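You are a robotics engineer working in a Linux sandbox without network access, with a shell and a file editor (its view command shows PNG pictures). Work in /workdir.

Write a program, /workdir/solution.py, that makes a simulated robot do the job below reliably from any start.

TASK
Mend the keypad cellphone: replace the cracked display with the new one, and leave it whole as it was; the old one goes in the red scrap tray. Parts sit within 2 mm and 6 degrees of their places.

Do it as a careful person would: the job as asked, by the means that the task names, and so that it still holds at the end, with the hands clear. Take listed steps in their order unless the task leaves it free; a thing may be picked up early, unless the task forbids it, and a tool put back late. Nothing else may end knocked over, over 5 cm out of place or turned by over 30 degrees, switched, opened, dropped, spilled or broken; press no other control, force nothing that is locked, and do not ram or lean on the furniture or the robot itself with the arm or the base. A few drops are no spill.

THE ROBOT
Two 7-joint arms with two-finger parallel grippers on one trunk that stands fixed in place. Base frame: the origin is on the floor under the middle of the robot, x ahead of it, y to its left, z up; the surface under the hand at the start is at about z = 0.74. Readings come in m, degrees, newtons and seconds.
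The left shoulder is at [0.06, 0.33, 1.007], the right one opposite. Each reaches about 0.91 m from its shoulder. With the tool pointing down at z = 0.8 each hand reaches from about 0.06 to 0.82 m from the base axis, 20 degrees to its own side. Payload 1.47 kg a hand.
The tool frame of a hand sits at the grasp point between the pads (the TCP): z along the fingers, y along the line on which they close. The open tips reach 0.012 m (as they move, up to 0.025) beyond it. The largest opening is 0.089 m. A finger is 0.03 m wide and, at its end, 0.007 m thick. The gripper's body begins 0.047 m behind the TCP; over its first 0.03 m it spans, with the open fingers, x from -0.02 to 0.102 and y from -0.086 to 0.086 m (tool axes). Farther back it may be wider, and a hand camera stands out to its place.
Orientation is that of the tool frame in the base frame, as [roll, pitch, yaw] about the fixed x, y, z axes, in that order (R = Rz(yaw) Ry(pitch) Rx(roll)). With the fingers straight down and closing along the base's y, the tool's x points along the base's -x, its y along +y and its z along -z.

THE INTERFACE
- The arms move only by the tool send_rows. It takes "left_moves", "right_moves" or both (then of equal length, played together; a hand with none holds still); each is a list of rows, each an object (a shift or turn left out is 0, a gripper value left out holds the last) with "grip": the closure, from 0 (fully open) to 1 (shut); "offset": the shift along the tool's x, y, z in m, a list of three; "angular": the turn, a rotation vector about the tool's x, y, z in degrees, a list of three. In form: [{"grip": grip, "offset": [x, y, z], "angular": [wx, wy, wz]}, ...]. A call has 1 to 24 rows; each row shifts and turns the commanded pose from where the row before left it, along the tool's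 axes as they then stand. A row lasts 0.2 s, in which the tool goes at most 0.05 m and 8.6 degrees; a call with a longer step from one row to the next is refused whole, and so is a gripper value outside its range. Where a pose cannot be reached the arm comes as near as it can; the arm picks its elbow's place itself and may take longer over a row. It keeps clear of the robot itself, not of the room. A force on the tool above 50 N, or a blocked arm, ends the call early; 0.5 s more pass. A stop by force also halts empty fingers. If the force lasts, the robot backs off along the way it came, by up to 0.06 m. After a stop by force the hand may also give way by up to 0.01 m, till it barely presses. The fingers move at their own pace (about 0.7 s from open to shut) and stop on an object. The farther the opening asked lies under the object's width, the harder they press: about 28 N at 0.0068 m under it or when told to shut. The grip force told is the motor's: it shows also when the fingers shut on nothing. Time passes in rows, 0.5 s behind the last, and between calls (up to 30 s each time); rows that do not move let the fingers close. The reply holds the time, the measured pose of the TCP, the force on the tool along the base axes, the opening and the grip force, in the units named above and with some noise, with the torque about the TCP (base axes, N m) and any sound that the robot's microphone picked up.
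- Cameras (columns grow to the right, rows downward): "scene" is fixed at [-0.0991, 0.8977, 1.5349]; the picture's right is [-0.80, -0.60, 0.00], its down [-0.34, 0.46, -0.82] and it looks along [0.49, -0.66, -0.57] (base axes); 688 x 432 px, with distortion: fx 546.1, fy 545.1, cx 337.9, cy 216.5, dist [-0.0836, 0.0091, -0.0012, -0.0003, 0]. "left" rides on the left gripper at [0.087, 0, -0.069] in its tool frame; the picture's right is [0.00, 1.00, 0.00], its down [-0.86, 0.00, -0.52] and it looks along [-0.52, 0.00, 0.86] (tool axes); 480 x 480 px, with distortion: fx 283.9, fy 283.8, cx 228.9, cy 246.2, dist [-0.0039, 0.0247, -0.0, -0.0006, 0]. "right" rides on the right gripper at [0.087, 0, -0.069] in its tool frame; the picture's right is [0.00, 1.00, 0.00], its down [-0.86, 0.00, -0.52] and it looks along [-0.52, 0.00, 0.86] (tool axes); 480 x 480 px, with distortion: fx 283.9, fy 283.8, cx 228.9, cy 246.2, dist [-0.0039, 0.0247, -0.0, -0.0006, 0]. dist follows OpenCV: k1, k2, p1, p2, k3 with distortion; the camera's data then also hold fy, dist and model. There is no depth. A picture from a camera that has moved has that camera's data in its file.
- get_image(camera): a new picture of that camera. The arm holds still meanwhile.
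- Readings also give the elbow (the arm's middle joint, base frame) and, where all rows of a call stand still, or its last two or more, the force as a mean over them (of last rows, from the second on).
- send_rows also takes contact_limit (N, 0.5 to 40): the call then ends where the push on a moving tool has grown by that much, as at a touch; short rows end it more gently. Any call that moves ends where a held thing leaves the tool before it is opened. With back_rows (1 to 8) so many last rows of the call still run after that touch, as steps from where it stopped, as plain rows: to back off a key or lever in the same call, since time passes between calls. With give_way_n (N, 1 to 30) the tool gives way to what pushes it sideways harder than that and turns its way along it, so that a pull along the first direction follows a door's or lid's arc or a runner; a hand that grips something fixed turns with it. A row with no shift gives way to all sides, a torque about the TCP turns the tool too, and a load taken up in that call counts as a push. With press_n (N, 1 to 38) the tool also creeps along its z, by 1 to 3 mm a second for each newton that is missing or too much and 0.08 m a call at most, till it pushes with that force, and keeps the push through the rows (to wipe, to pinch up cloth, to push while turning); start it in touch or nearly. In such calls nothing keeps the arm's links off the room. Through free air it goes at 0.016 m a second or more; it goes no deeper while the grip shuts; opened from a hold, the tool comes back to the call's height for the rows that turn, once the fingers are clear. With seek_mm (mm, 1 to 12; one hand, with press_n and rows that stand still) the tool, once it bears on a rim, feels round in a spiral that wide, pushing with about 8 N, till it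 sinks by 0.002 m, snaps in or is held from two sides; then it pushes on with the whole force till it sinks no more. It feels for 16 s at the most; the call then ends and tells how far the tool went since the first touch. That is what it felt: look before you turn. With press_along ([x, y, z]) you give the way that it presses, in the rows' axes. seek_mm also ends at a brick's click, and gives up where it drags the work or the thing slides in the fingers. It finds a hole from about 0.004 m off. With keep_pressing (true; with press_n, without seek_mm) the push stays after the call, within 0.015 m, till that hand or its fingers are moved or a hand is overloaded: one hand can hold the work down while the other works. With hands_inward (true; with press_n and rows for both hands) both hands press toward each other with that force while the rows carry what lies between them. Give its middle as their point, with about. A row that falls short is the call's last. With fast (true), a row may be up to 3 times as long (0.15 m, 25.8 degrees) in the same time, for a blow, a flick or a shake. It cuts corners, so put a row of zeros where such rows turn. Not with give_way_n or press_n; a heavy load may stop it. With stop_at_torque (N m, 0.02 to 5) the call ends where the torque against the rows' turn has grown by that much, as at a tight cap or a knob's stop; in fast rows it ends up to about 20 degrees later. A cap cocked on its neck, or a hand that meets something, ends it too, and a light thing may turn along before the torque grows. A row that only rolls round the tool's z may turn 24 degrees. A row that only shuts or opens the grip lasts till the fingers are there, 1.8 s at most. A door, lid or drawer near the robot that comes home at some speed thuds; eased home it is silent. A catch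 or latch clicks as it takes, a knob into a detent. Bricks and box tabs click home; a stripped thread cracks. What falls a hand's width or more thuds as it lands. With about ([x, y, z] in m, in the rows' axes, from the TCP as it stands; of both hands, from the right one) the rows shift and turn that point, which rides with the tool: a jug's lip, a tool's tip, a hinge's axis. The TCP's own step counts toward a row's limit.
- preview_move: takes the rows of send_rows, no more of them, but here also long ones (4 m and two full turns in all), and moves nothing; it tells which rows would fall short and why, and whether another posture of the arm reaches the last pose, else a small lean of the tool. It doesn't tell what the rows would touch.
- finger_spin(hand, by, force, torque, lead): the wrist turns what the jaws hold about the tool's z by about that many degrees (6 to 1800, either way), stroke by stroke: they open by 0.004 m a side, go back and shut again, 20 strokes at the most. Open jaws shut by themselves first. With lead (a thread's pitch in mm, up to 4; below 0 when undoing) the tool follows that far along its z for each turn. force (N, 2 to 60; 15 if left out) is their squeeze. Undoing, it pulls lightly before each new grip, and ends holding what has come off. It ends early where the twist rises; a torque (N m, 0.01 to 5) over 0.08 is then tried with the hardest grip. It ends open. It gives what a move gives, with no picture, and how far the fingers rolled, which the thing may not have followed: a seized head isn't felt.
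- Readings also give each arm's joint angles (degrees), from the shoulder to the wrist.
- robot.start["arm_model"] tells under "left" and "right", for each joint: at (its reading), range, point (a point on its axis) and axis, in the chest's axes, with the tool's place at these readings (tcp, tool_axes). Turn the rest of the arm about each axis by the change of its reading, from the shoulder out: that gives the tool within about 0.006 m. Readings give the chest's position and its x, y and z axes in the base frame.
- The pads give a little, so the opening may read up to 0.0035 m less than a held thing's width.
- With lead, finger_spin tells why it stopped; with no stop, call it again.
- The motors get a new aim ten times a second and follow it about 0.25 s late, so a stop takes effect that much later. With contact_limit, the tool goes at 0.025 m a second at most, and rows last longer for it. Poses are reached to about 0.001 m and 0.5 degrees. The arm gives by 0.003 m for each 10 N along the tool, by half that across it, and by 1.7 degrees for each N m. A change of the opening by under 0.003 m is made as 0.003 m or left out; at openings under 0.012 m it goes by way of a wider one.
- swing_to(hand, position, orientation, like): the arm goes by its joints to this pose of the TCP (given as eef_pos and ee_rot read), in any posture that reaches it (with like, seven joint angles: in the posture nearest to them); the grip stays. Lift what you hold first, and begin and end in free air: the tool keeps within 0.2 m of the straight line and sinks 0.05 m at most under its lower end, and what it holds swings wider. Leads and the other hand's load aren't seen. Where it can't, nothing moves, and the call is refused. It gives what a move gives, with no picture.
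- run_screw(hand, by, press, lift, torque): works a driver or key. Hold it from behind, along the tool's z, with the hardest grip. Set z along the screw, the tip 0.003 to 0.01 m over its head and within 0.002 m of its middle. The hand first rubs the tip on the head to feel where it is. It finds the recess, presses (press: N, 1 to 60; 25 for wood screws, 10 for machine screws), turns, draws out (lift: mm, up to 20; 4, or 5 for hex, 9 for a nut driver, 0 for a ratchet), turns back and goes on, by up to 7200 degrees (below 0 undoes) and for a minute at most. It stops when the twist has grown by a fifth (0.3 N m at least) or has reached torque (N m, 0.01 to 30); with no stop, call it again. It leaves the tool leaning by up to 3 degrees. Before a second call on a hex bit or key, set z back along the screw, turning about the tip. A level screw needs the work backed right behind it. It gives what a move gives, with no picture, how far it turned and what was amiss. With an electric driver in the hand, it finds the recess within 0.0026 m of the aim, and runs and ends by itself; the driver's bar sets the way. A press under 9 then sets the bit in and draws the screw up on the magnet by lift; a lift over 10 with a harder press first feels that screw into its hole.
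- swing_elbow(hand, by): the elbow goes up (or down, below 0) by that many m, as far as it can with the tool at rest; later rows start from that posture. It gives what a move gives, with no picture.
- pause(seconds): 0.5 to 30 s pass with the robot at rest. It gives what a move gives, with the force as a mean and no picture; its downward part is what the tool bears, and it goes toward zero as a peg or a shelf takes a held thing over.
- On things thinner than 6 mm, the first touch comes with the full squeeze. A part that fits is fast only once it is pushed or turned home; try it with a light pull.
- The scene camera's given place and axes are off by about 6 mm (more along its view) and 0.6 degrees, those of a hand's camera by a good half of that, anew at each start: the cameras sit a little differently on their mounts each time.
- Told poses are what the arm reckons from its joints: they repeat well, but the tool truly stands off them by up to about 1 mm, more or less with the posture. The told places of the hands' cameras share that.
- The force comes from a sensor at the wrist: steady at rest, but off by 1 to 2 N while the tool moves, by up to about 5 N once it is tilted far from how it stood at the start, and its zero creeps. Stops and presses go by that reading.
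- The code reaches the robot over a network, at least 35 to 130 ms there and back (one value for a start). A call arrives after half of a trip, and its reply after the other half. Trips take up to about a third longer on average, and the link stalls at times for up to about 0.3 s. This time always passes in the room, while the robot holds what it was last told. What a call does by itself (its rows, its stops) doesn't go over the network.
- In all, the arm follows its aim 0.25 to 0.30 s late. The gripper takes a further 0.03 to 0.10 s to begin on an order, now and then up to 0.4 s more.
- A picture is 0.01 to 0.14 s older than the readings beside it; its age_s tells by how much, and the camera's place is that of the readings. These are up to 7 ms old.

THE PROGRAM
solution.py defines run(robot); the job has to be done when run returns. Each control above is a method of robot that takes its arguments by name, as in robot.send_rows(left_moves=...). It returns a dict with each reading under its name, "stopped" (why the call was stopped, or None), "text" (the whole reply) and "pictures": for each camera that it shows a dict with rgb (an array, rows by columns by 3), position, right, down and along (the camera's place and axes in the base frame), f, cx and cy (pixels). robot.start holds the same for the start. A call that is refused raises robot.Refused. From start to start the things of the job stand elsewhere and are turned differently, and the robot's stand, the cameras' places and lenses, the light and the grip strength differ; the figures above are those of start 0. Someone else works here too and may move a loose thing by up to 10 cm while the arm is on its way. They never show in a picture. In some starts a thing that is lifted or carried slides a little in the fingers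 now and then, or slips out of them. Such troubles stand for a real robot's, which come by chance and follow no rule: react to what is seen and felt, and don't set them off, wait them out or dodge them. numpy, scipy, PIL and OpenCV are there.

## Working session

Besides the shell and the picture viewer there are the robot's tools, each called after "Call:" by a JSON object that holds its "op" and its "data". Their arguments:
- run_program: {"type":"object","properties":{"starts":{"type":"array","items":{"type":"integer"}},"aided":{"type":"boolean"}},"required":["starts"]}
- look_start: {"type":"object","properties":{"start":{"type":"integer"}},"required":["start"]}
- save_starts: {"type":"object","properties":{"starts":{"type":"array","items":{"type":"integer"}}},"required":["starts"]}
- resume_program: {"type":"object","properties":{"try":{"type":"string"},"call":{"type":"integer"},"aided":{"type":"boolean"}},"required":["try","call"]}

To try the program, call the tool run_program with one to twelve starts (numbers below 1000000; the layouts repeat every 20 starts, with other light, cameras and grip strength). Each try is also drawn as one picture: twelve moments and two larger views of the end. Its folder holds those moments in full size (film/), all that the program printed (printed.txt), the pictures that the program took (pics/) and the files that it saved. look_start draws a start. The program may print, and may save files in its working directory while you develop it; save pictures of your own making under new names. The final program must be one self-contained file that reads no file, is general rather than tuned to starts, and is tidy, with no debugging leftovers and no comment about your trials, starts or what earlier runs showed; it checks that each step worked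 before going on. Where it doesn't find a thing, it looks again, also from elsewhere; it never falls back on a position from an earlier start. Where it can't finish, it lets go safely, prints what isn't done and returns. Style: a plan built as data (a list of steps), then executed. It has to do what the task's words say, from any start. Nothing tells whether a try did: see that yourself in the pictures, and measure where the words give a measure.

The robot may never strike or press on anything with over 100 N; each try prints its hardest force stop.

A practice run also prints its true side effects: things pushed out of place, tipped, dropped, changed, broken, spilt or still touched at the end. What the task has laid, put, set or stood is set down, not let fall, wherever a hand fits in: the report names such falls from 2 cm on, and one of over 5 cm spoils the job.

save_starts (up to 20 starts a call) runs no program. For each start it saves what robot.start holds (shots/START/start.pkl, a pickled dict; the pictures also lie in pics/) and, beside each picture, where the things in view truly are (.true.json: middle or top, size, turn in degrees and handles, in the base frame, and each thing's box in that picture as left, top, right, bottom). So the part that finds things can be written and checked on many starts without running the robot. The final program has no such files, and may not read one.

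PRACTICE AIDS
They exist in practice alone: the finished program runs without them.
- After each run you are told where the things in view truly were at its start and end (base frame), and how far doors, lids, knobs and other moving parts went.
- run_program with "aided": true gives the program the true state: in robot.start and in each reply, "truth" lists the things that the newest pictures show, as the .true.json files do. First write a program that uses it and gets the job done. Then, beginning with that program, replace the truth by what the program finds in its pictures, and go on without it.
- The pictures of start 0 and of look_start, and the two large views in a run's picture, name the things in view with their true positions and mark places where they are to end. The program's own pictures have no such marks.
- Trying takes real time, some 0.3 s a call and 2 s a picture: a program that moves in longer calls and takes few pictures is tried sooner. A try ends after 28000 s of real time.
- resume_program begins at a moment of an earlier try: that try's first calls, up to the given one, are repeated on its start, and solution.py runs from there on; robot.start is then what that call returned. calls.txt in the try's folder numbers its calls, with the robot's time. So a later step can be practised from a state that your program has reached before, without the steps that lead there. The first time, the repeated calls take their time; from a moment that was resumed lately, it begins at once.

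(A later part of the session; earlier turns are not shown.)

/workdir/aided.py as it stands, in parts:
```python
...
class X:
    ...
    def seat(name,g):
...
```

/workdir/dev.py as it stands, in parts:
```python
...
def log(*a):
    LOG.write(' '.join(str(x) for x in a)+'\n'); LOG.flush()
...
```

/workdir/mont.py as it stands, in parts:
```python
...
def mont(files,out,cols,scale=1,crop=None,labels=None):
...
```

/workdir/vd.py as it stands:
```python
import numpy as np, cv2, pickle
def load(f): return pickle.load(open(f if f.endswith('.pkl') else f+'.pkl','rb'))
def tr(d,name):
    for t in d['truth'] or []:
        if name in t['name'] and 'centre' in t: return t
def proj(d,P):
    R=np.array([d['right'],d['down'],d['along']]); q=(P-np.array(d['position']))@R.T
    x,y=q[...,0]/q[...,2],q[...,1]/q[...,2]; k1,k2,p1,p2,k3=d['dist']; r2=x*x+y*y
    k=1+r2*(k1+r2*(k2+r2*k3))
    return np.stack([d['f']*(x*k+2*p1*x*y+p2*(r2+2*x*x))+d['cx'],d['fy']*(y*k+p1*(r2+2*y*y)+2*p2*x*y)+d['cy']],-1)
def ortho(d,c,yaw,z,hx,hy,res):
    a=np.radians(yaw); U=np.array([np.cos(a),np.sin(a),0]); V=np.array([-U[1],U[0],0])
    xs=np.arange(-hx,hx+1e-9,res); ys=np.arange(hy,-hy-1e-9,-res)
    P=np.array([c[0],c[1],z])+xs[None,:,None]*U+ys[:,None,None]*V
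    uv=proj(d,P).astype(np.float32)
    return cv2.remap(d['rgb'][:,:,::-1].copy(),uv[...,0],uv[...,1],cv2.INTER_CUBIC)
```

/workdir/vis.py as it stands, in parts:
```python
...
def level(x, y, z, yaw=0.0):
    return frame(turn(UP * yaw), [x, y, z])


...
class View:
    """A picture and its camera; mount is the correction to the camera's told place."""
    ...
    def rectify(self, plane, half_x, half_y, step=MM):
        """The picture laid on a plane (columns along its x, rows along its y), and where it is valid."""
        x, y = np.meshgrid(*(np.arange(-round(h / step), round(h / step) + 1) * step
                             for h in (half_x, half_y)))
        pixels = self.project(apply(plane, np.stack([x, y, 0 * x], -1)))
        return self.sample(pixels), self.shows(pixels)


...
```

```bash
cd /workdir && cat > t2.py <<'EOF'
from vd import *; from vis import *; import glob; from mont import mont
M=pickle.load(open('my/mounts.pkl','rb'))
ims=[];lab=[]
for s,n in [(6,'23_put_cracked'),(1,'23_put_cracked'),(4,'22_held_cracked'),(6,'22_held_cracked')]:
    d=load(f'runs/014_start{s}/{n}'); t=tr(d,'tray'); v=View(d,M[s])
    im=v.rectify(level(*t['centre'][:2],.764,np.radians(t['yaw'])),.07,.07,.0003)[0]
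    ims.append(np.clip(im,0,255).astype(np.uint8)[::-1,:,::-1]); lab.append(f'{s} {n}')
for s in (0,3,7,12):
    d=pickle.load(open(f'shots/{s}/start.pkl','rb'))['pictures']['right']
    import json; t=[t for t in json.load(open(f'shots/{s}/pics/000_right.true.json'))['things'] if 'tray' in t['name'] and 'centre' in t][0]
    im=View(d).rectify(level(*t['centre'][:2],.764,np.radians(t['yaw'])),.07,.07,.0003)[0]
    ims.append(np.clip(im,0,255).astype(np.uint8)[::-1,:,::-1]); lab.append(f'{s} start')
mont(ims,'my/m.png',4,labels=lab)
EOF
python3 t2.py
```

```text
(no output)
```

View /workdir/my/m.png

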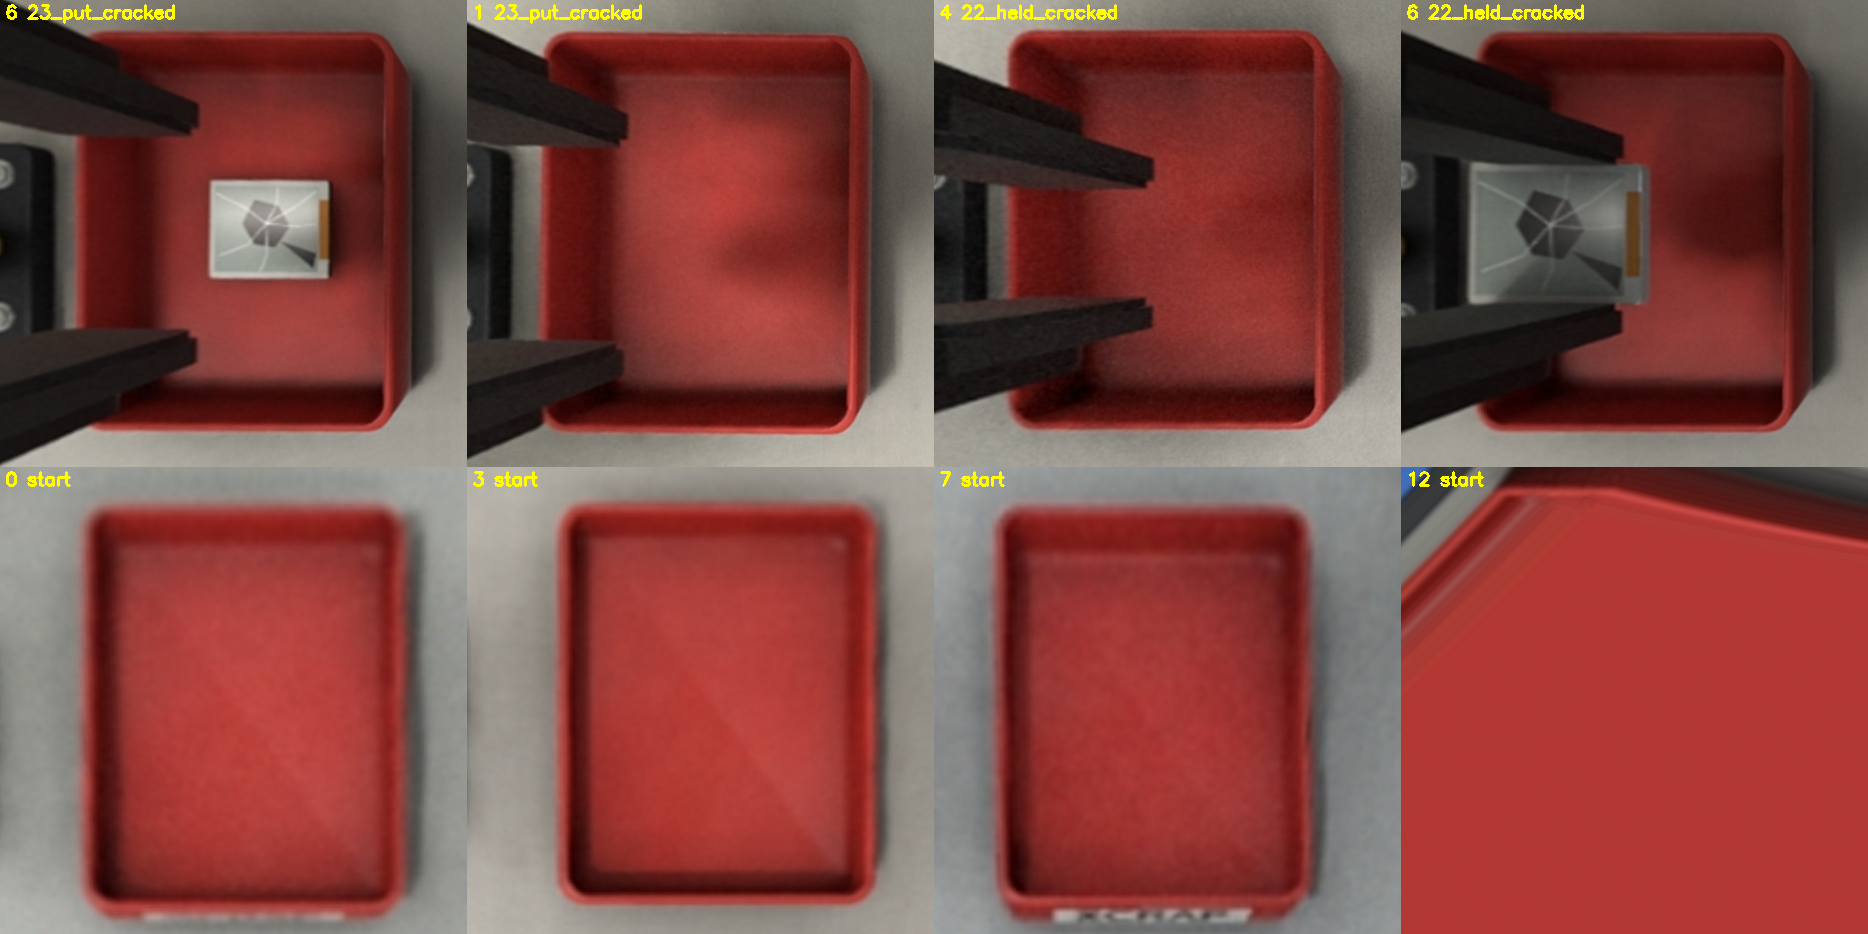

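```bash
cd /workdir && cat > solution.py <<'EOF'
"""Replace the cracked display of a keypad cellphone.

One hand does the work. Its camera is calibrated on the phone's keypad, and every part is found
by fitting a model of its edges to pictures. The place where each part sat in the phone is noted
before it is taken out, and the parts go back to those places. PLAN, at the end, lists the steps.
"""
from dataclasses import dataclass

import cv2
import numpy as np
from scipy.ndimage import gaussian_filter1d
from scipy.optimize import least_squares
from scipy.spatial.transform import Rotation

MM = 0.001
DEG = np.pi / 180
UP = np.array([0.0, 0.0, 1.0])


class Setback(Exception):
    """A step did not work this time."""


# ---------------------------------------------------------------- poses (4 x 4 matrices)

def turn(vector):
    return cv2.Rodrigues(np.asarray(vector, float))[0]


def turn_vector(rotation):
    return Rotation.from_matrix(rotation).as_rotvec()


def frame(rotation, position=(0, 0, 0)):
    pose = np.eye(4)
    pose[:3, :3], pose[:3, 3] = rotation, position
    return pose


def level(x, y, z, yaw=0.0):
    return frame(turn(UP * yaw), [x, y, z])


def nudge(six):
    return frame(turn(six[3:]), six[:3])


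def shifted(pose, by):
    return frame(pose[:3, :3], pose[:3, 3] + by)


def at_height(pose, z):
    return shifted(pose, UP * (z - pose[2, 3]))


def apply(pose, points):
    return points @ pose[:3, :3].T + pose[:3, 3]


def heading(pose):
    return np.arctan2(pose[1, 0], pose[0, 0])


def tilt(pose):
    return np.arccos(min(abs(pose[2, 2]), 1.0))


def levelled(pose):
    return level(*pose[:3, 3], heading(pose))


def wrap(angle, period=2 * np.pi):
    return (angle + period / 2) % period - period / 2


def distance(a, b):
    """Between two poses, seen from above."""
    return np.linalg.norm(a[:2, 3] - b[:2, 3])


def agree(a, b, gap, angle):
    between = np.linalg.inv(a) @ b
    return abs(between[:3, 3]).max() < gap and np.linalg.norm(turn_vector(between[:3, :3])) < angle


# ---------------------------------------------------------------- the parts

BRIGHT = np.array([1.0, 1.0, 1.0]) / 3
WARM = np.array([0.5, 0.5, 0.0])
BLUE = np.array([-1.0, 0.0, 1.0])
RED = np.array([1.0, -1.0, 0.0])
ANY = np.zeros(3)
EDGE = np.dtype([("at", float, 3), ("out", float, 3), ("colour", float, 3), ("outline", bool)])


def box(x, y, length, width, colour, outline=False, corner=1.5, gap=2.0):
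    """Points on the edges of a rectangle on a part's top (mm); colour is inside minus outside."""
    points = []
    for nx, ny in ((1, 0), (-1, 0), (0, 1), (0, -1)):
        span = max((width if nx else length) / 2 - corner, 0.5)
        for t in np.linspace(-span, span, int(2 * span / gap) + 2):
            at = np.array([x + nx * length / 2 - ny * t, y + ny * width / 2 + nx * t, 0]) * MM
            points.append((at, (nx, ny, 0), colour, outline))
    return np.array(points, EDGE)


@dataclass(eq=False)
class Part:
    """A part's frame lies in the middle of its top, with x toward the phone's keypad end."""
    name: str
    length: float
    width: float
    height: float
    features: list              # groups of edge points, each of which has to be seen
    look_from: float            # where along x the camera stands for a close look
    grip_depth: float = 0.0     # of the fingertips under the top
    pitch: float = 0.0          # of the hand that holds it
    period: float = 2 * np.pi   # the turn after which it looks the same

    def __post_init__(self):
        self.edges = np.concatenate(self.features)
        self.group = np.concatenate([np.full(len(f), i) for i, f in enumerate(self.features)])


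KEYS = np.concatenate([box(5.63 + 9.27 * i, 12.5 * j, 7.93, 11.45, WARM, corner=2.2, gap=4)
                       for i in range(5) for j in (-1, 0, 1) if i or not j])
TAB = box(18.4, 0, 3.0, 19.8, -BLUE, corner=1.0, gap=1.5)
BEZEL = box(0, 0, 40.2, 33.2, BRIGHT, outline=True)
GLASS = box(-0.85, 0, 34.6, 28.6, -BRIGHT)

# A display lies between low ribs. With the hand pitched, a corner of each finger dips between them.
DISPLAY = dict(length=0.040, width=0.033, height=0.004, look_from=0.01, grip_depth=0.0037,
               pitch=14 * DEG)
OLD = Part("cracked display", features=[TAB, BEZEL], **DISPLAY)
NEW = Part("new display", features=[TAB, np.concatenate([BEZEL, GLASS])], **DISPLAY)
COVER = Part("cover", 0.112, 0.047, 0.007, [KEYS, box(0, 0, 112, 47, BLUE, True, 10, 4)],
             look_from=0.055, grip_depth=0.0055)
RETAINER = Part("retainer", 0.046, 0.039, 0.005,
                [box(0, 0, 46.3, 39.3, ANY, True, 2.5), box(0, 0, 37.2, 30.2, ANY)],
                look_from=0.025, grip_depth=0.0042, period=np.pi)
TRAY = Part("scrap tray", 0.095, 0.120, 0.024, [box(0, 0, 95, 120, RED, True, 9, 4)],
            look_from=0.0, pitch=OLD.pitch, period=np.pi)

TABLE_ABOUT = 0.74
# Heights over the table.
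PAD, TRAY_FLOOR, SHELL, COVER_TOP, CARRY = 0.013, 0.004, 0.033, 0.040, 0.046
DISPLAY_X = -0.026              # the display's middle in the cover's frame


# ---------------------------------------------------------------- seeing

# How far a guessed pose may be off: x, y, z and the turns about them.
LYING = (5 * MM, 5 * MM, 5 * MM, 0, 0, 5 * DEG)
ANYHOW = (5 * MM, 5 * MM, 5 * MM, 8 * DEG, 8 * DEG, 5 * DEG)
HELD = (2 * MM, 1 * MM, 0.1 * MM, 0.1 * DEG, 0.2 * DEG, 1 * DEG)
SLID = (5 * MM, 1 * MM, 4 * MM, 0.5 * DEG, 8 * DEG, 1 * DEG)
MATCH = 0.62                    # the share of a part's edges that a picture has to show


class View:
    """A picture and its camera; mount is the correction to the camera's told place."""

    def __init__(self, picture, mount=np.zeros(6)):
        self.rgb = np.asarray(picture["rgb"], np.float32)
        axes = np.column_stack([picture[k] for k in ("right", "down", "along")])
        self.told = frame(Rotation.from_matrix(axes).as_matrix(), picture["position"])
        self.focal = np.array([picture["f"], picture.get("fy", picture["f"])])
        self.centre = np.array([picture["cx"], picture["cy"]])
        self.distortion = np.asarray(picture.get("dist", np.zeros(5)), float)
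        self.remount(mount)

    def remount(self, mount):
        self.pose = self.told @ nudge(mount)
        self.inverse = np.linalg.inv(self.pose)

    def project(self, points):
        q = apply(self.inverse, points)
        x, y = (np.clip(q[..., i] / np.maximum(q[..., 2], MM), -1.5, 1.5) for i in (0, 1))
        k1, k2, p1, p2, k3 = self.distortion
        r2 = x * x + y * y
        k = 1 + r2 * (k1 + r2 * (k2 + r2 * k3))
        return self.centre + self.focal * np.stack(
            [x * k + 2 * p1 * x * y + p2 * (r2 + 2 * x * x),
             y * k + p1 * (r2 + 2 * y * y) + 2 * p2 * x * y], -1)

    def shows(self, pixels):
        return ((pixels > 2) & (pixels < np.array(self.rgb.shape[1::-1]) - 3)).all(-1)

    def sample(self, pixels):
        p = pixels.astype(np.float32)
        return cv2.remap(self.rgb, p[..., 0], p[..., 1], cv2.INTER_CUBIC,
                         borderMode=cv2.BORDER_REPLICATE)

    def rectify(self, plane, half_x, half_y, step=MM):
        """The picture laid on a plane (columns along its x, rows along its y), and what it covers."""
        x, y = np.meshgrid(*(np.arange(-round(h / step), round(h / step) + 1) * step
                             for h in (half_x, half_y)))
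        pixels = self.project(apply(plane, np.stack([x, y, 0 * x], -1)))
        return self.sample(pixels), self.shows(pixels)


class Sighting:
    """The edges that a view shows within some pixels' reach of a part's, at a supposed pose."""

    def __init__(self, view, part, pose, reach):
        self.view, self.edges = view, part.edges
        at, out = apply(pose, self.edges["at"]), self.edges["out"] @ pose[:3, :3].T
        pixel = view.project(at)
        along = view.project(at + 1e-4 * np.cross(pose[:3, 2], out)) - pixel
        along /= np.linalg.norm(along, axis=1, keepdims=True) + 1e-12
        across = along[:, ::-1] * [1, -1]
        across *= np.sign(np.sum(across * (view.project(at + 1e-4 * out) - pixel), 1))[:, None]

        steps = np.arange(-reach - 1.5, reach + 1.51, 0.25)
        line = pixel[:, None] + steps[None, :, None] * across[:, None]
        colour = sum(view.sample(line + k * along[:, None]) for k in (-1.2, 0, 1.2)) / 3
        slope = -4 * gaussian_filter1d(colour, 2.0, axis=1, order=1)
        response = np.where(self.edges["colour"].any(1)[:, None],
                            np.einsum("isc,ic->is", slope, self.edges["colour"]),
                            np.linalg.norm(slope, axis=2) / np.sqrt(3))
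        left, middle, right, steps = response[:, :-2], response[:, 1:-1], response[:, 2:], steps[1:-1]
        peak = (middle >= left) & (middle > right) & (abs(steps) <= reach)
        merit = peak * np.sqrt(np.maximum(middle, 0)) * np.exp(-0.5 * (steps / reach) ** 2)
        best = np.arange(len(at)), merit.argmax(1)
        a, b, c = left[best], middle[best], right[best]
        shift = steps[best[1]] + 0.125 * np.clip((a - c) / np.minimum(a - 2 * b + c, -1e-6), -1, 1)

        # Where the camera sees a part's side, the outline in the picture is not that of its top.
        to_camera = view.pose[:3, 3] - at
        facing = np.sum(out * to_camera, 1) / np.linalg.norm(to_camera, axis=1)
        self.expected = ~(self.edges["outline"] & (facing > 0.05))
        self.strength = b * (merit[best] > 0) * view.shows(pixel) * self.expected
        self.weight = np.clip(self.strength / 8, 0, 1)
        self.found, self.across = pixel + shift[:, None] * across, across

    def misfit(self, pose):
        pixel = self.view.project(apply(pose, self.edges["at"]))
        return np.sum((pixel - self.found) * self.across, 1)


def fit(views, part, guess, spread, reaches=(5, 3, 2, 1.2)):
    """A part's pose that fits the views, and the matching share of its worst seen feature."""
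    free = np.flatnonzero(spread)
    prior = 1 / np.asarray(spread, float)[free] ** 2
    change = np.zeros(6)
    for reach in reaches:
        sightings = [Sighting(v, part, guess @ nudge(change), reach) for v in views]
        trust = np.concatenate([s.weight for s in sightings]) ** 2
        for _ in range(3):
            error, *beside = (np.concatenate([s.misfit(guess @ nudge(six)) for s in sightings])
                              for six in [change, *(change + 1e-5 * np.eye(6)[free])])
            slope = (np.array(beside) - error) / 1e-5
            weighted = slope * trust / (1 + (3 * error / reach) ** 2)
            change[free] -= np.linalg.solve(weighted @ slope.T + np.diag(prior),
                                            weighted @ error + prior * change[free])
    pose = guess @ nudge(change)
    matched = np.array([(abs(s.misfit(pose)) < 0.8) & (s.strength > 2.5) for s in sightings])
    expected = np.array([s.expected for s in sightings])
    return pose, min(matched[:, part.group == g].sum() / max(expected[:, part.group == g].sum(), 1)
                     for g in range(len(part.features)))


def rough_matches(view, part, centre, radius, yaws, count=3):
    """Level poses round a point, at its height, where the picture has edges like the part's."""
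    margin = int(np.hypot(part.length, part.width) / 2 / MM) + 2
    size = 2 * int(radius / MM) + 1
    half = (size // 2 + margin) * MM
    image, valid = view.rectify(level(*centre), half, half)
    image = cv2.GaussianBlur(image, (0, 0), 0.7)
    slopes = [cv2.Sobel(image, cv2.CV_32F, *d, scale=1 / 8) * valid[..., None] for d in ((1, 0), (0, 1))]
    edges, group = part.edges[::2], part.group[::2]
    colours, kinds = np.unique(edges["colour"], axis=0, return_inverse=True)
    fields = []
    for colour in colours:
        gx, gy = (s @ np.float32(colour if colour.any() else BRIGHT) for s in slopes)
        norm = np.hypot(gx, gy) + 1e-6
        fields.append((gx / norm, gy / norm, np.minimum(norm / 4, 1), colour.any()))
    weights = np.float32(1 / np.bincount(group)[group] / len(part.features))

    best, best_yaw = np.zeros((size, size), np.float32), np.zeros((size, size))
    for yaw in yaws:
        rotation, responses, score = turn(UP * yaw), {}, np.zeros_like(best)
        for edge, kind, weight in zip(edges, kinds.ravel(), weights):
            key = (kind, *edge["out"])
            if key not in responses:
                gx, gy, strength, signed = fields[kind]
                out = np.float32(rotation @ edge["out"])
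                cosine = -(gx * out[0] + gy * out[1])
                responses[key] = strength * np.clip(5 * (cosine if signed else abs(cosine)) - 4, 0, 1)
            x, y = np.round(rotation[:2] @ edge["at"] / MM).astype(int) + margin
            score += weight * responses[key][y:y + size, x:x + size]
        best_yaw[score > best] = yaw
        best = np.maximum(best, score)

    poses = []
    for _ in range(count):
        _, score, _, (x, y) = cv2.minMaxLoc(best)
        if score > 0.25:
            offset = np.array([x - size // 2, y - size // 2, 0]) * MM
            poses.append(level(*(centre + offset), best_yaw[y, x]))
        cv2.circle(best, (x, y), 6, 0, -1)
    return poses


def looks_cracked(view, pose):
    """Whether much of a display's glass shows fine, sharp detail."""
    image, _ = view.rectify(pose @ level(-0.00085, 0, 0), 0.014, 0.011, 0.5 * MM)
    grey = np.log(np.maximum(image.mean(2), 0) + 30)
    detail = cv2.GaussianBlur(grey, (0, 0), 1.2) - cv2.GaussianBlur(grey, (0, 0), 3.0)
    return np.mean(abs(detail) > 0.025) > 0.33


def best_fit(view, part, guesses, spread):
    """The best of the fits from these guesses, or None where none shows the part."""
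    fits = sorted((fit([view], part, g, spread) for g in guesses), key=lambda f: -f[1])
    for pose, share in fits:
        if share >= MATCH and (part not in (OLD, NEW) or looks_cracked(view, pose) == (part is OLD)):
            return pose
    return None


def search(view, part, near, radius, floors):
    """A part lying at one of these heights round a pose, turned anyhow; or None."""
    step = 0.003 / max(part.length, part.width)
    yaws = heading(near) + np.arange(-part.period / 2, part.period / 2, step)
    guesses = [pose for floor in floors for pose in rough_matches(
        view, part, np.array([*near[:2, 3], floor + part.height]), radius, yaws)]
    return best_fit(view, part, guesses, LYING if part is TRAY else ANYHOW)


def calibrate(views, poses, top):
    """The camera's mount and the cover's pose that agree best with views from several sides."""
    sightings = [Sighting(v, COVER, p, 1.2) for v, p in zip(views, poses)]

    def misfit(u):
        for view in views:
            view.remount(u[:6])
        return np.concatenate([u[:3] / 0.003, u[3:6] / 0.006] + [
            s.misfit(level(u[6], u[7], top, u[8])) * s.weight for s in sightings])

    first = [0] * 6 + [*poses[0][:2, 3], heading(poses[0])]
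    solved = least_squares(misfit, first, x_scale=MM, loss="soft_l1", f_scale=0.5)
    if np.median(abs(solved.fun)) > 0.5:
        raise Setback("the pictures of the phone don't agree")
    return solved.x[:6], level(solved.x[6], solved.x[7], top, solved.x[8])


def bare_spots(view, plane, half_x, half_y):
    """Points of the table round a level pose with a bare rectangle of this size about them."""
    step, reach = 2 * MM, 0.3
    image, valid = view.rectify(plane, reach, reach, step)
    image = np.log(np.maximum(cv2.GaussianBlur(image, (0, 0), 0.8), 0) + 20)
    rough = np.hypot(*(cv2.Sobel(image, cv2.CV_32F, *d, scale=1 / 8) for d in ((1, 0), (0, 1)))).max(2)
    smooth = valid & (rough < 0.035)
    y, x = (np.indices(smooth.shape) * step - reach)
    off = image - np.median(image[smooth & (np.hypot(x, y) < 0.13)], 0)
    like_table = smooth & (abs(off.mean(2)) < 0.5) & (np.ptp(off, axis=2) < 0.1)
    _, patches = cv2.connectedComponents(like_table.astype(np.uint8), connectivity=4)
    table = patches == np.bincount(patches[like_table & (np.hypot(x, y) < 0.13)], minlength=1).argmax()
    table = cv2.medianBlur((table & like_table).astype(np.uint8), 3)
    window = np.ones((2 * int(half_y / step) + 1, 2 * int(half_x / step) + 1), np.uint8)
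    free = cv2.erode(table, window, borderValue=0) > 0
    return apply(plane, np.column_stack([x[free], y[free], 0 * x[free]]))


# ---------------------------------------------------------------- the arm

FULL_OPENING = 0.0888
FINGER_HALF_WIDTH = 0.015
FINGERS_DOWN = frame(np.diag([1.0, -1.0, -1.0]))
WRIST_BEHIND_TCP, WRIST_REACH = 0.28, 0.70


def finger_length(opening):
    """How far the fingertips reach beyond the TCP."""
    return np.interp(opening, [0, 0.0181, 0.0329, 0.0389, 0.0466, 0.0581, 0.0707, 0.0888],
                     [0.0248, 0.0254, 0.0248, 0.0243, 0.0234, 0.0214, 0.0186, 0.0124])


def grip_on(part):
    """The tool's pose in the frame of a part that it holds."""
    tips = level(0, 0, -part.grip_depth)
    if part.pitch:
        tips = (level(-0.007, 0, -part.grip_depth) @ frame(turn([0, -part.pitch, 0]))
                @ level(FINGER_HALF_WIDTH, 0, 0))
    return tips @ level(0, 0, finger_length(part.width)) @ FINGERS_DOWN


class Arm:
    """One arm: pose is where the tool is, aim where it was last told to be."""

    def __init__(self, robot, hand):
        self.robot, self.hand = robot, hand
        self.side = 1 if hand == "left" else -1
        self.shoulder = level(0.06, 0.33 * self.side, 1.007)
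        self.mount = np.zeros(6)
        self.clicked = False
        self.note(robot.start)
        self.aim = self.pose
        self.camera = np.linalg.inv(self.pose) @ View(robot.start["pictures"][hand]).told

    def note(self, reply):
        rotation = Rotation.from_euler("xyz", reply[self.hand + "_ee_rot"], degrees=True)
        self.pose = frame(rotation.as_matrix(), reply[self.hand + "_eef_pos"])
        self.force = np.array(reply[self.hand + "_contact_force"], float)
        self.opening = reply[self.hand + "_grip_width"]
        self.stopped = reply.get("stopped")
        self.lost_hold = "left the tool" in reply.get("text", "")
        self.clicked |= "heard: snap" in reply.get("text", "")

    def send(self, rows, **options):
        self.note(self.robot.send_rows(**{self.hand + "_moves": rows}, **options))

    def jaws(self, opening):
        self.send([{"grip": float(np.clip(1 - opening / FULL_OPENING, 0, 1))}])

    def look(self):
        view = View(self.robot.get_image(camera=self.hand)["pictures"][self.hand], self.mount)
        self.pose = view.told @ np.linalg.inv(self.camera)
        return view

    def move(self, goal, step=0.03, rest=0, **options):
        """Go straight to a pose, then rest for some rows; False where the robot stopped early."""
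        start = self.aim
        shift, spin = goal[:3, 3] - start[:3, 3], turn_vector(start[:3, :3].T @ goal[:3, :3])
        n = int(np.ceil(max(1, np.linalg.norm(shift) / step, np.linalg.norm(spin) / (7 * DEG))))
        rows = [{"offset": (shift @ start[:3, :3] @ turn(spin * i / n) / n).tolist(),
                 "angular": (spin / n / DEG).tolist()} for i in range(n)]
        rows += [{"offset": [0, 0, 0]}] * rest
        for i in range(0, len(rows), 24):
            self.send(rows[i:i + 24], **options)
            if self.stopped:
                self.aim = self.pose
                if "contact_limit" in options and not self.lost_hold:
                    done = (self.pose[:3, 3] - start[:3, 3]) @ shift / (shift @ shift)
                    self.aim = shifted(start, done * shift)
                return False
        self.aim = goal
        return True

    def settle(self, goal, tolerance=0.4 * MM):
        """Work off what the joints' friction leaves of a move."""
        for _ in range(6):
            shift = goal[:3, 3] - self.pose[:3, 3]
            spin = turn_vector(self.pose[:3, :3].T @ goal[:3, :3])
            if max(abs(shift).max(), 0.03 * abs(spin).max()) < tolerance:
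                return
            if not self.move(frame(self.aim[:3, :3] @ turn(0.6 * spin), self.aim[:3, 3] + 0.6 * shift)):
                return
            self.aim = goal

    def feel_down(self, z):
        """Sink till something is touched (True), or to this height of the TCP."""
        if self.aim[2, 3] - z < 0.1 * MM:
            return False
        return not self.move(at_height(self.aim, z), MM, contact_limit=2.0) and not self.lost_hold

    def press(self, limit):
        """Push straight down, harder and harder till a catch clicks or the limit is met; ease off."""
        start, idle = self.aim, self.force.copy()
        # Loaded, the arm gives toward its shoulder, so the aim leads outward.
        inward = (self.shoulder[:2, 3] - start[:2, 3]) / distance(self.shoulder, start)
        while not self.clicked and self.force[2] - idle[2] < limit and self.aim[2, 3] > start[2, 3] - 0.03:
            across = 0.0002 * self.force[:2] - 0.0007 * -inward
            if not self.move(shifted(self.aim, [*across, -2 * MM]), MM):
                break
        self.move(start, 3 * MM)

    def leaned_to_reach(self, tool):
        """The tool's pose, leaned outward about its fingertips where the arm is too short."""
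        outward = np.append(tool[:2, 3] - self.shoulder[:2, 3], 0) / distance(tool, self.shoulder)
        tips = level(*(tool @ level(0, 0, finger_length(0)))[:3, 3])
        for angle in np.arange(0, 36, 5) * DEG:
            leaned = tips @ frame(turn(angle * np.cross(outward, UP))) @ np.linalg.inv(tips) @ tool
            if distance(leaned @ level(0, 0, -WRIST_BEHIND_TCP), self.shoulder) < WRIST_REACH:
                break
        return leaned


# ---------------------------------------------------------------- the job

class Job:
    def __init__(self, robot):
        self.robot = robot
        self.arm, self.other = Arm(robot, "left"), Arm(robot, "right")
        self.table = TABLE_ABOUT
        self.where = {}         # part: its pose when last seen
        self.seat = {}          # part: its pose in the whole phone
        self.held = None        # the part in the hand
        self.grasp = None       # its pose in the tool's frame
        self.origin = None      # the tool's pose where it was picked up

    # ---- moving

    def go(self, goal, step=0.03, rest=0):
        """A move through free air."""
        arm = self.arm
        arrived = arm.move(goal, step, rest)
        if arm.lost_hold and not self.held:
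            arrived = arm.move(goal, step, rest)
        self.check_hold()
        if not arrived or not agree(arm.pose, goal, 6 * MM, 4 * DEG):
            arm.aim = arm.pose
            raise Setback(f"the hand didn't get where it should ({arm.stopped})")

    def check_hold(self):
        part = self.held
        if part and (self.arm.lost_hold or self.arm.opening < part.width - 4 * MM):
            self.held = None
            self.where[part] = levelled(self.arm.pose @ self.grasp)
            raise Setback(f"the {part.name} slipped out of the fingers")

    def travel(self, goal):
        """Up, across and down: a part is carried low, an empty hand passes over what stands about."""
        start = self.arm.aim
        if self.held:
            clear = self.carry_height()
        else:
            clear = self.table + (0.15 if distance(start, goal) > 0.1 else 0.075)
        height = max(clear, start[2, 3], goal[2, 3])
        if height > start[2, 3] + MM:
            self.go(at_height(start, height))
        if height > goal[2, 3] + MM:
            self.go(at_height(goal, height))
        self.go(goal, 0.02 if self.held else 0.03, rest=2)

    def carry_height(self):
        part = self.arm.aim @ self.grasp
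        droop = self.held.height + self.held.length / 2 * np.sin(tilt(part))
        return self.table + CARRY + droop + self.arm.aim[2, 3] - part[2, 3]

    def camera_over(self, pose, x, pitch, z):
        """The tool's pose at height z whose camera is over a point on the x axis of this pose."""
        spot = levelled(pose) @ level(x, 0, 0)
        tool = at_height(spot @ frame(turn([0, -pitch, 0])) @ FINGERS_DOWN, z)
        offset = (tool[:3, :3] @ self.arm.camera[:3, 3]) * [1, 1, 0]
        return self.arm.leaned_to_reach(shifted(tool, -offset))

    # ---- finding

    def floors(self, part):
        return [self.table + h for h in ((0,) if part is TRAY else (0, PAD, SHELL))]

    def aligned(self, part, pose, like):
        """Of the turns that look the same, the one nearest to a known pose."""
        off = heading(pose) - heading(like)
        return pose @ level(0, 0, 0, wrap(off, part.period) - off)

    def close_look(self, part, pose):
        z = self.carry_height() if self.held else max(pose[2, 3] + 0.055, self.table + 0.08)
        self.travel(self.camera_over(pose, part.look_from, part.pitch, z))
        return self.arm.look()

    def spot_from_close(self, part, guess):
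        """Look at a place from close above; the part's pose and the view, where it is there or near."""
        spread = LYING if part is TRAY else ANYHOW
        for _ in range(3):
            view = self.close_look(part, guess)
            pose = best_fit(view, part, [guess], spread)
            if pose is None:
                pose = search(view, part, guess, 0.11, self.floors(part))
            if pose is None:
                return None
            pose = self.where[part] = self.aligned(part, pose, guess)
            if agree(levelled(guess), levelled(pose), 0.012, 12 * DEG):
                return pose, view
            guess = pose
        return None

    def survey(self, part, near):
        """Look for a part from higher up, from several sides; yields each pose that seems to be it."""
        for x, y, yaw in ((0.09, 0, 0), (0.2, 0, 0), (0.09, -0.1, -25), (0.09, 0.08, 25), (-0.04, 0, 0),
                          (0.2, -0.12, 20), (-0.04, -0.12, -20)):
            station = level(*near[:3, 3], heading(self.seat[COVER])) @ level(x, y * self.far_side, 0, yaw * DEG)
            self.travel(self.camera_over(station, 0, 0, self.table + 0.2))
            pose = search(self.arm.look(), part, station @ level(-0.09, 0, 0), 0.2, self.floors(part))
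            if pose is not None:
                yield self.aligned(part, pose, near)

    def locate(self, part):
        """The part's pose now, and a close view of it."""
        known = self.where.get(part)
        found = None if known is None else self.spot_from_close(part, known)
        if found is None and not self.held:
            self.arm.jaws(FULL_OPENING)
            for guess in self.survey(part, self.seat[COVER] if known is None else known):
                found = self.spot_from_close(part, guess)
                if found:
                    break
        if found is None:
            raise Setback(f"the {part.name} isn't to be seen")
        return found

    def overview(self, x):
        """A picture of the table on the robot's side of the phone, from over this x of the phone."""
        self.arm.jaws(FULL_OPENING)
        station = self.seat[COVER] @ level(x, -0.07 * self.far_side, 0)
        self.travel(self.camera_over(station, 0, 0, self.table + 0.27))
        return self.arm.look()

    def parking_spot(self, part):
        """A pose for the part on bare table near the phone, on the robot's side of it."""
        plane = at_height(self.seat[COVER], self.table)
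        for x, room in ((0.14, 0.035), (0.22, 0.035), (0.06, 0.025)):
            spots = bare_spots(self.overview(x), plane, part.length / 2 + room / 2, part.width / 2 + room)
            spots = spots[apply(np.linalg.inv(plane), spots)[:, 1] * self.far_side <= 0]
            spots = spots[np.linalg.norm(spots[:, :2] - self.arm.shoulder[:2, 3], axis=1) < WRIST_REACH - 0.02]
            if len(spots):
                wish = apply(plane, np.array([0.02, -0.1 * self.far_side, 0]))
                x, y, _ = spots[np.linalg.norm(spots - wish, axis=1).argmin()]
                return level(x, y, self.table + part.height, heading(plane))
        raise Setback(f"there is no room for the {part.name}")

    # ---- handling

    def pick(self, part, pose, view):
        """Take a part by its long sides and lift it; returns the pose that it had."""
        arm = self.arm
        arm.jaws(part.width + 9 * MM)
        self.travel(shifted(self.upright(pose) @ grip_on(part), UP * (part.grip_depth + 6 * MM)))
        second = arm.look()
        if fit([second], part, pose, ANYHOW)[1] < MATCH / 2:
            raise Setback(f"the {part.name} has been moved")
        pose = self.upright(fit([view, second], part, pose, ANYHOW)[0])
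        grip = pose @ grip_on(part)
        self.go(shifted(grip, UP * (part.grip_depth + 2 * MM)), 0.01)
        arm.settle(arm.aim)
        if arm.feel_down(grip[2, 3]):
            if arm.pose[2, 3] > grip[2, 3] + 1.5 * MM:
                raise Setback(f"the fingers met something before they were round the {part.name}")
            grip = at_height(grip, max(grip[2, 3], arm.pose[2, 3] + 0.8 * MM))
            self.go(grip)
        arm.settle(grip)
        grasp, self.origin = np.linalg.inv(arm.pose) @ pose, arm.aim
        arm.jaws(part.width - 8 * MM)
        if abs(arm.opening - part.width) > 2.5 * MM:
            raise Setback(f"the fingers missed the {part.name}")
        self.held, self.grasp = part, grasp
        self.go(shifted(arm.aim, UP * 0.02), 2 * MM)
        self.go(at_height(arm.aim, self.carry_height()), 0.01, rest=2)
        self.check_grasp(arm.look())
        return pose

    @staticmethod
    def upright(pose):
        return levelled(pose) if tilt(pose) < 3 * DEG else pose

    def check_grasp(self, view):
        """See how the part lies in the fingers now."""
        part, expected = self.held, self.arm.pose @ self.grasp
        guesses = [expected @ level(x * MM, 0, z * MM) for x in (0, -4, 4, -8, 8) for z in (0, -3)]
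        pose, share = max((fit([view], part, g, SLID) for g in guesses), key=lambda f: f[1])
        steady, steady_share = fit([view], part, expected, HELD)
        if max(share, steady_share) < MATCH * 0.7:
            raise Setback(f"the {part.name} doesn't lie in the fingers as it should")
        if steady_share >= share - 0.1:
            pose = steady
        self.grasp = np.linalg.inv(self.arm.pose) @ pose

    def tool_for(self, pose):
        return pose @ np.linalg.inv(self.grasp)

    def release(self):
        part, self.held = self.held, None
        self.where[part] = levelled(self.arm.pose @ self.grasp)
        self.arm.jaws(part.width + 9 * MM)
        self.go(shifted(self.arm.aim, UP * 0.015), 5 * MM)

    def lower(self, tool, slack):
        """From carrying height, feel down to where the tool should meet the ground under its part."""
        self.go(shifted(tool, UP * slack), 0.01)
        touched = self.arm.feel_down(tool[2, 3] - 8 * MM)
        self.check_hold()
        if not touched:
            raise Setback(f"nothing was felt under the {self.held.name}")

    def set_down(self, pose):
        tool = self.arm.leaned_to_reach(self.tool_for(pose))
        self.travel(at_height(tool, self.carry_height()))
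        self.lower(tool, 0.022)
        self.release()

    def bring_to_seat(self, seat, tolerance):
        """Carry the held part to just over its seat and lower it till it touches."""
        arm = self.arm
        self.travel(at_height(self.tool_for(seat), self.carry_height()))
        self.check_grasp(arm.look())
        self.go(shifted(self.tool_for(seat), UP * 6 * MM), 0.01, rest=2)
        self.check_grasp(arm.look())
        tool = self.tool_for(seat)
        self.go(shifted(tool, UP * 3 * MM), 0.01)
        arm.settle(arm.aim, tolerance)
        touched = arm.feel_down(tool[2, 3] - 4 * MM)
        self.check_hold()
        if not touched:
            raise Setback(f"the {self.held.name} didn't meet its seat")
        arm.settle(at_height(tool, arm.pose[2, 3]), tolerance)
        return tool

    def recover(self):
        """Make the hand empty and free: a part that it holds goes back where it came from."""
        arm = self.arm
        if self.held and arm.opening > self.held.width - 4 * MM:
            height = max(arm.aim[2, 3], self.carry_height())
            arm.move(at_height(arm.aim, height), 0.01)
            arm.move(at_height(self.origin, height), 0.02)
            arm.feel_down(self.origin[2, 3] - 0.015)
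        if self.held:
            self.where[self.held] = levelled(arm.pose @ self.grasp)
            arm.jaws(self.held.width + 9 * MM)
            self.held = None
        elif arm.aim[2, 3] < self.table + 0.07:
            arm.jaws(min(arm.opening + 0.015, FULL_OPENING))
        goal = at_height(arm.aim, max(arm.aim[2, 3], self.table + 0.09))
        arm.move(goal, 0.01) or arm.move(goal, 0.01)

    # ---- the steps

    def make_room(self):
        other = self.other
        goal = level(0.25, 0.42 * other.side, other.aim[2, 3], heading(other.aim)) @ FINGERS_DOWN
        other.move(goal)
        if distance(other.pose, goal) > 0.03:
            other.aim = other.pose
            raise Setback("the other hand is in the way")

    def glimpse_phone(self):
        """The cover's rough pose, from the first pictures or else from stations over the table."""
        middle, floors = level(0.48, 0, 0), [self.table + SHELL]
        if COVER not in self.where:
            for arm in (self.arm, self.other):
                pose = search(View(self.robot.start["pictures"][arm.hand]), COVER, middle, 0.25, floors)
                if pose is not None:
                    return levelled(pose)
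        for x, y in ((0.45, -0.12), (0.45, 0.05), (0.45, -0.25), (0.55, -0.12), (0.35, -0.12), (0.45, 0.2)):
            self.travel(self.camera_over(level(x, y, 0, -90 * DEG), 0, 0, self.table + 0.31))
            pose = search(self.arm.look(), COVER, level(x, y + 0.1, 0), 0.25, floors)
            if pose is not None:
                return levelled(pose)
        raise Setback("the phone isn't to be seen")

    def measure_phone(self):
        """Find the phone, feel its height, and calibrate the hand's camera on its keypad."""
        arm = self.arm
        arm.mount = np.zeros(6)
        cover = self.where[COVER] = self.glimpse_phone()
        views, poses = [], []
        for x, yaw, height in ((0, 0, 0.16), (0, -50, 0.07), (0, 40, 0.07), (0, 0, 0.045), (-0.035, 0, 0.055)):
            self.travel(cover @ level(x, 0, height, yaw * DEG) @ FINGERS_DOWN)
            view = arm.look()
            guesses = rough_matches(view, COVER, cover[:3, 3], 0.02, heading(cover) + np.arange(-3, 4) * 2 * DEG)
            pose = best_fit(view, COVER, guesses, (0.01, 0.01, 0.01, DEG, DEG, 5 * DEG))
            if pose is not None:
                views.append(view)
                poses.append(pose)
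                cover = levelled(pose)
        if len(views) < 4:
            raise Setback("the phone isn't seen well enough")
        _, cover = calibrate(views, poses, cover[2, 3])

        opening = 0.032         # the fingers then come down beside the window
        arm.jaws(opening)
        self.travel(cover @ level(DISPLAY_X, 0, finger_length(opening) + 0.015) @ FINGERS_DOWN)
        if not arm.feel_down(arm.aim[2, 3] - 0.03):
            raise Setback("the phone wasn't felt")
        top = arm.pose[2, 3] - finger_length(opening)
        self.go(shifted(arm.aim, UP * 0.02), 0.01)
        arm.mount, cover = calibrate(views, poses, top)
        self.table = top - COVER_TOP
        self.seat[COVER] = self.where[COVER] = cover
        for part in (RETAINER, OLD):
            self.where[part] = cover @ level(DISPLAY_X, 0, SHELL + part.height - COVER_TOP)
        self.far_side = np.sign(cover[:2, 1] @ cover[:2, 3])

    def find(self, part):
        phone = self.seat[COVER]
        for x in (0.22, 0.02):
            pose = search(self.overview(x), part, phone @ level(x - 0.14, 0, 0), 0.25, self.floors(part)[:2])
            if pose is not None:
                self.where[part] = self.aligned(part, pose, phone)
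                return
        self.locate(part)

    def on_phone(self, pose):
        return pose[2, 3] > self.table + SHELL - 0.005

    def take_off(self, part):
        """Pull a part off the phone and lay it on the table."""
        spot = self.parking_spot(part)
        pose, view = self.locate(part)
        if self.on_phone(pose):
            self.seat.setdefault(part, pose)
            self.seat[part] = self.pick(part, pose, view) if part not in self.taken else self.seat[part]
EOF
echo
```

```text
(no output)
```

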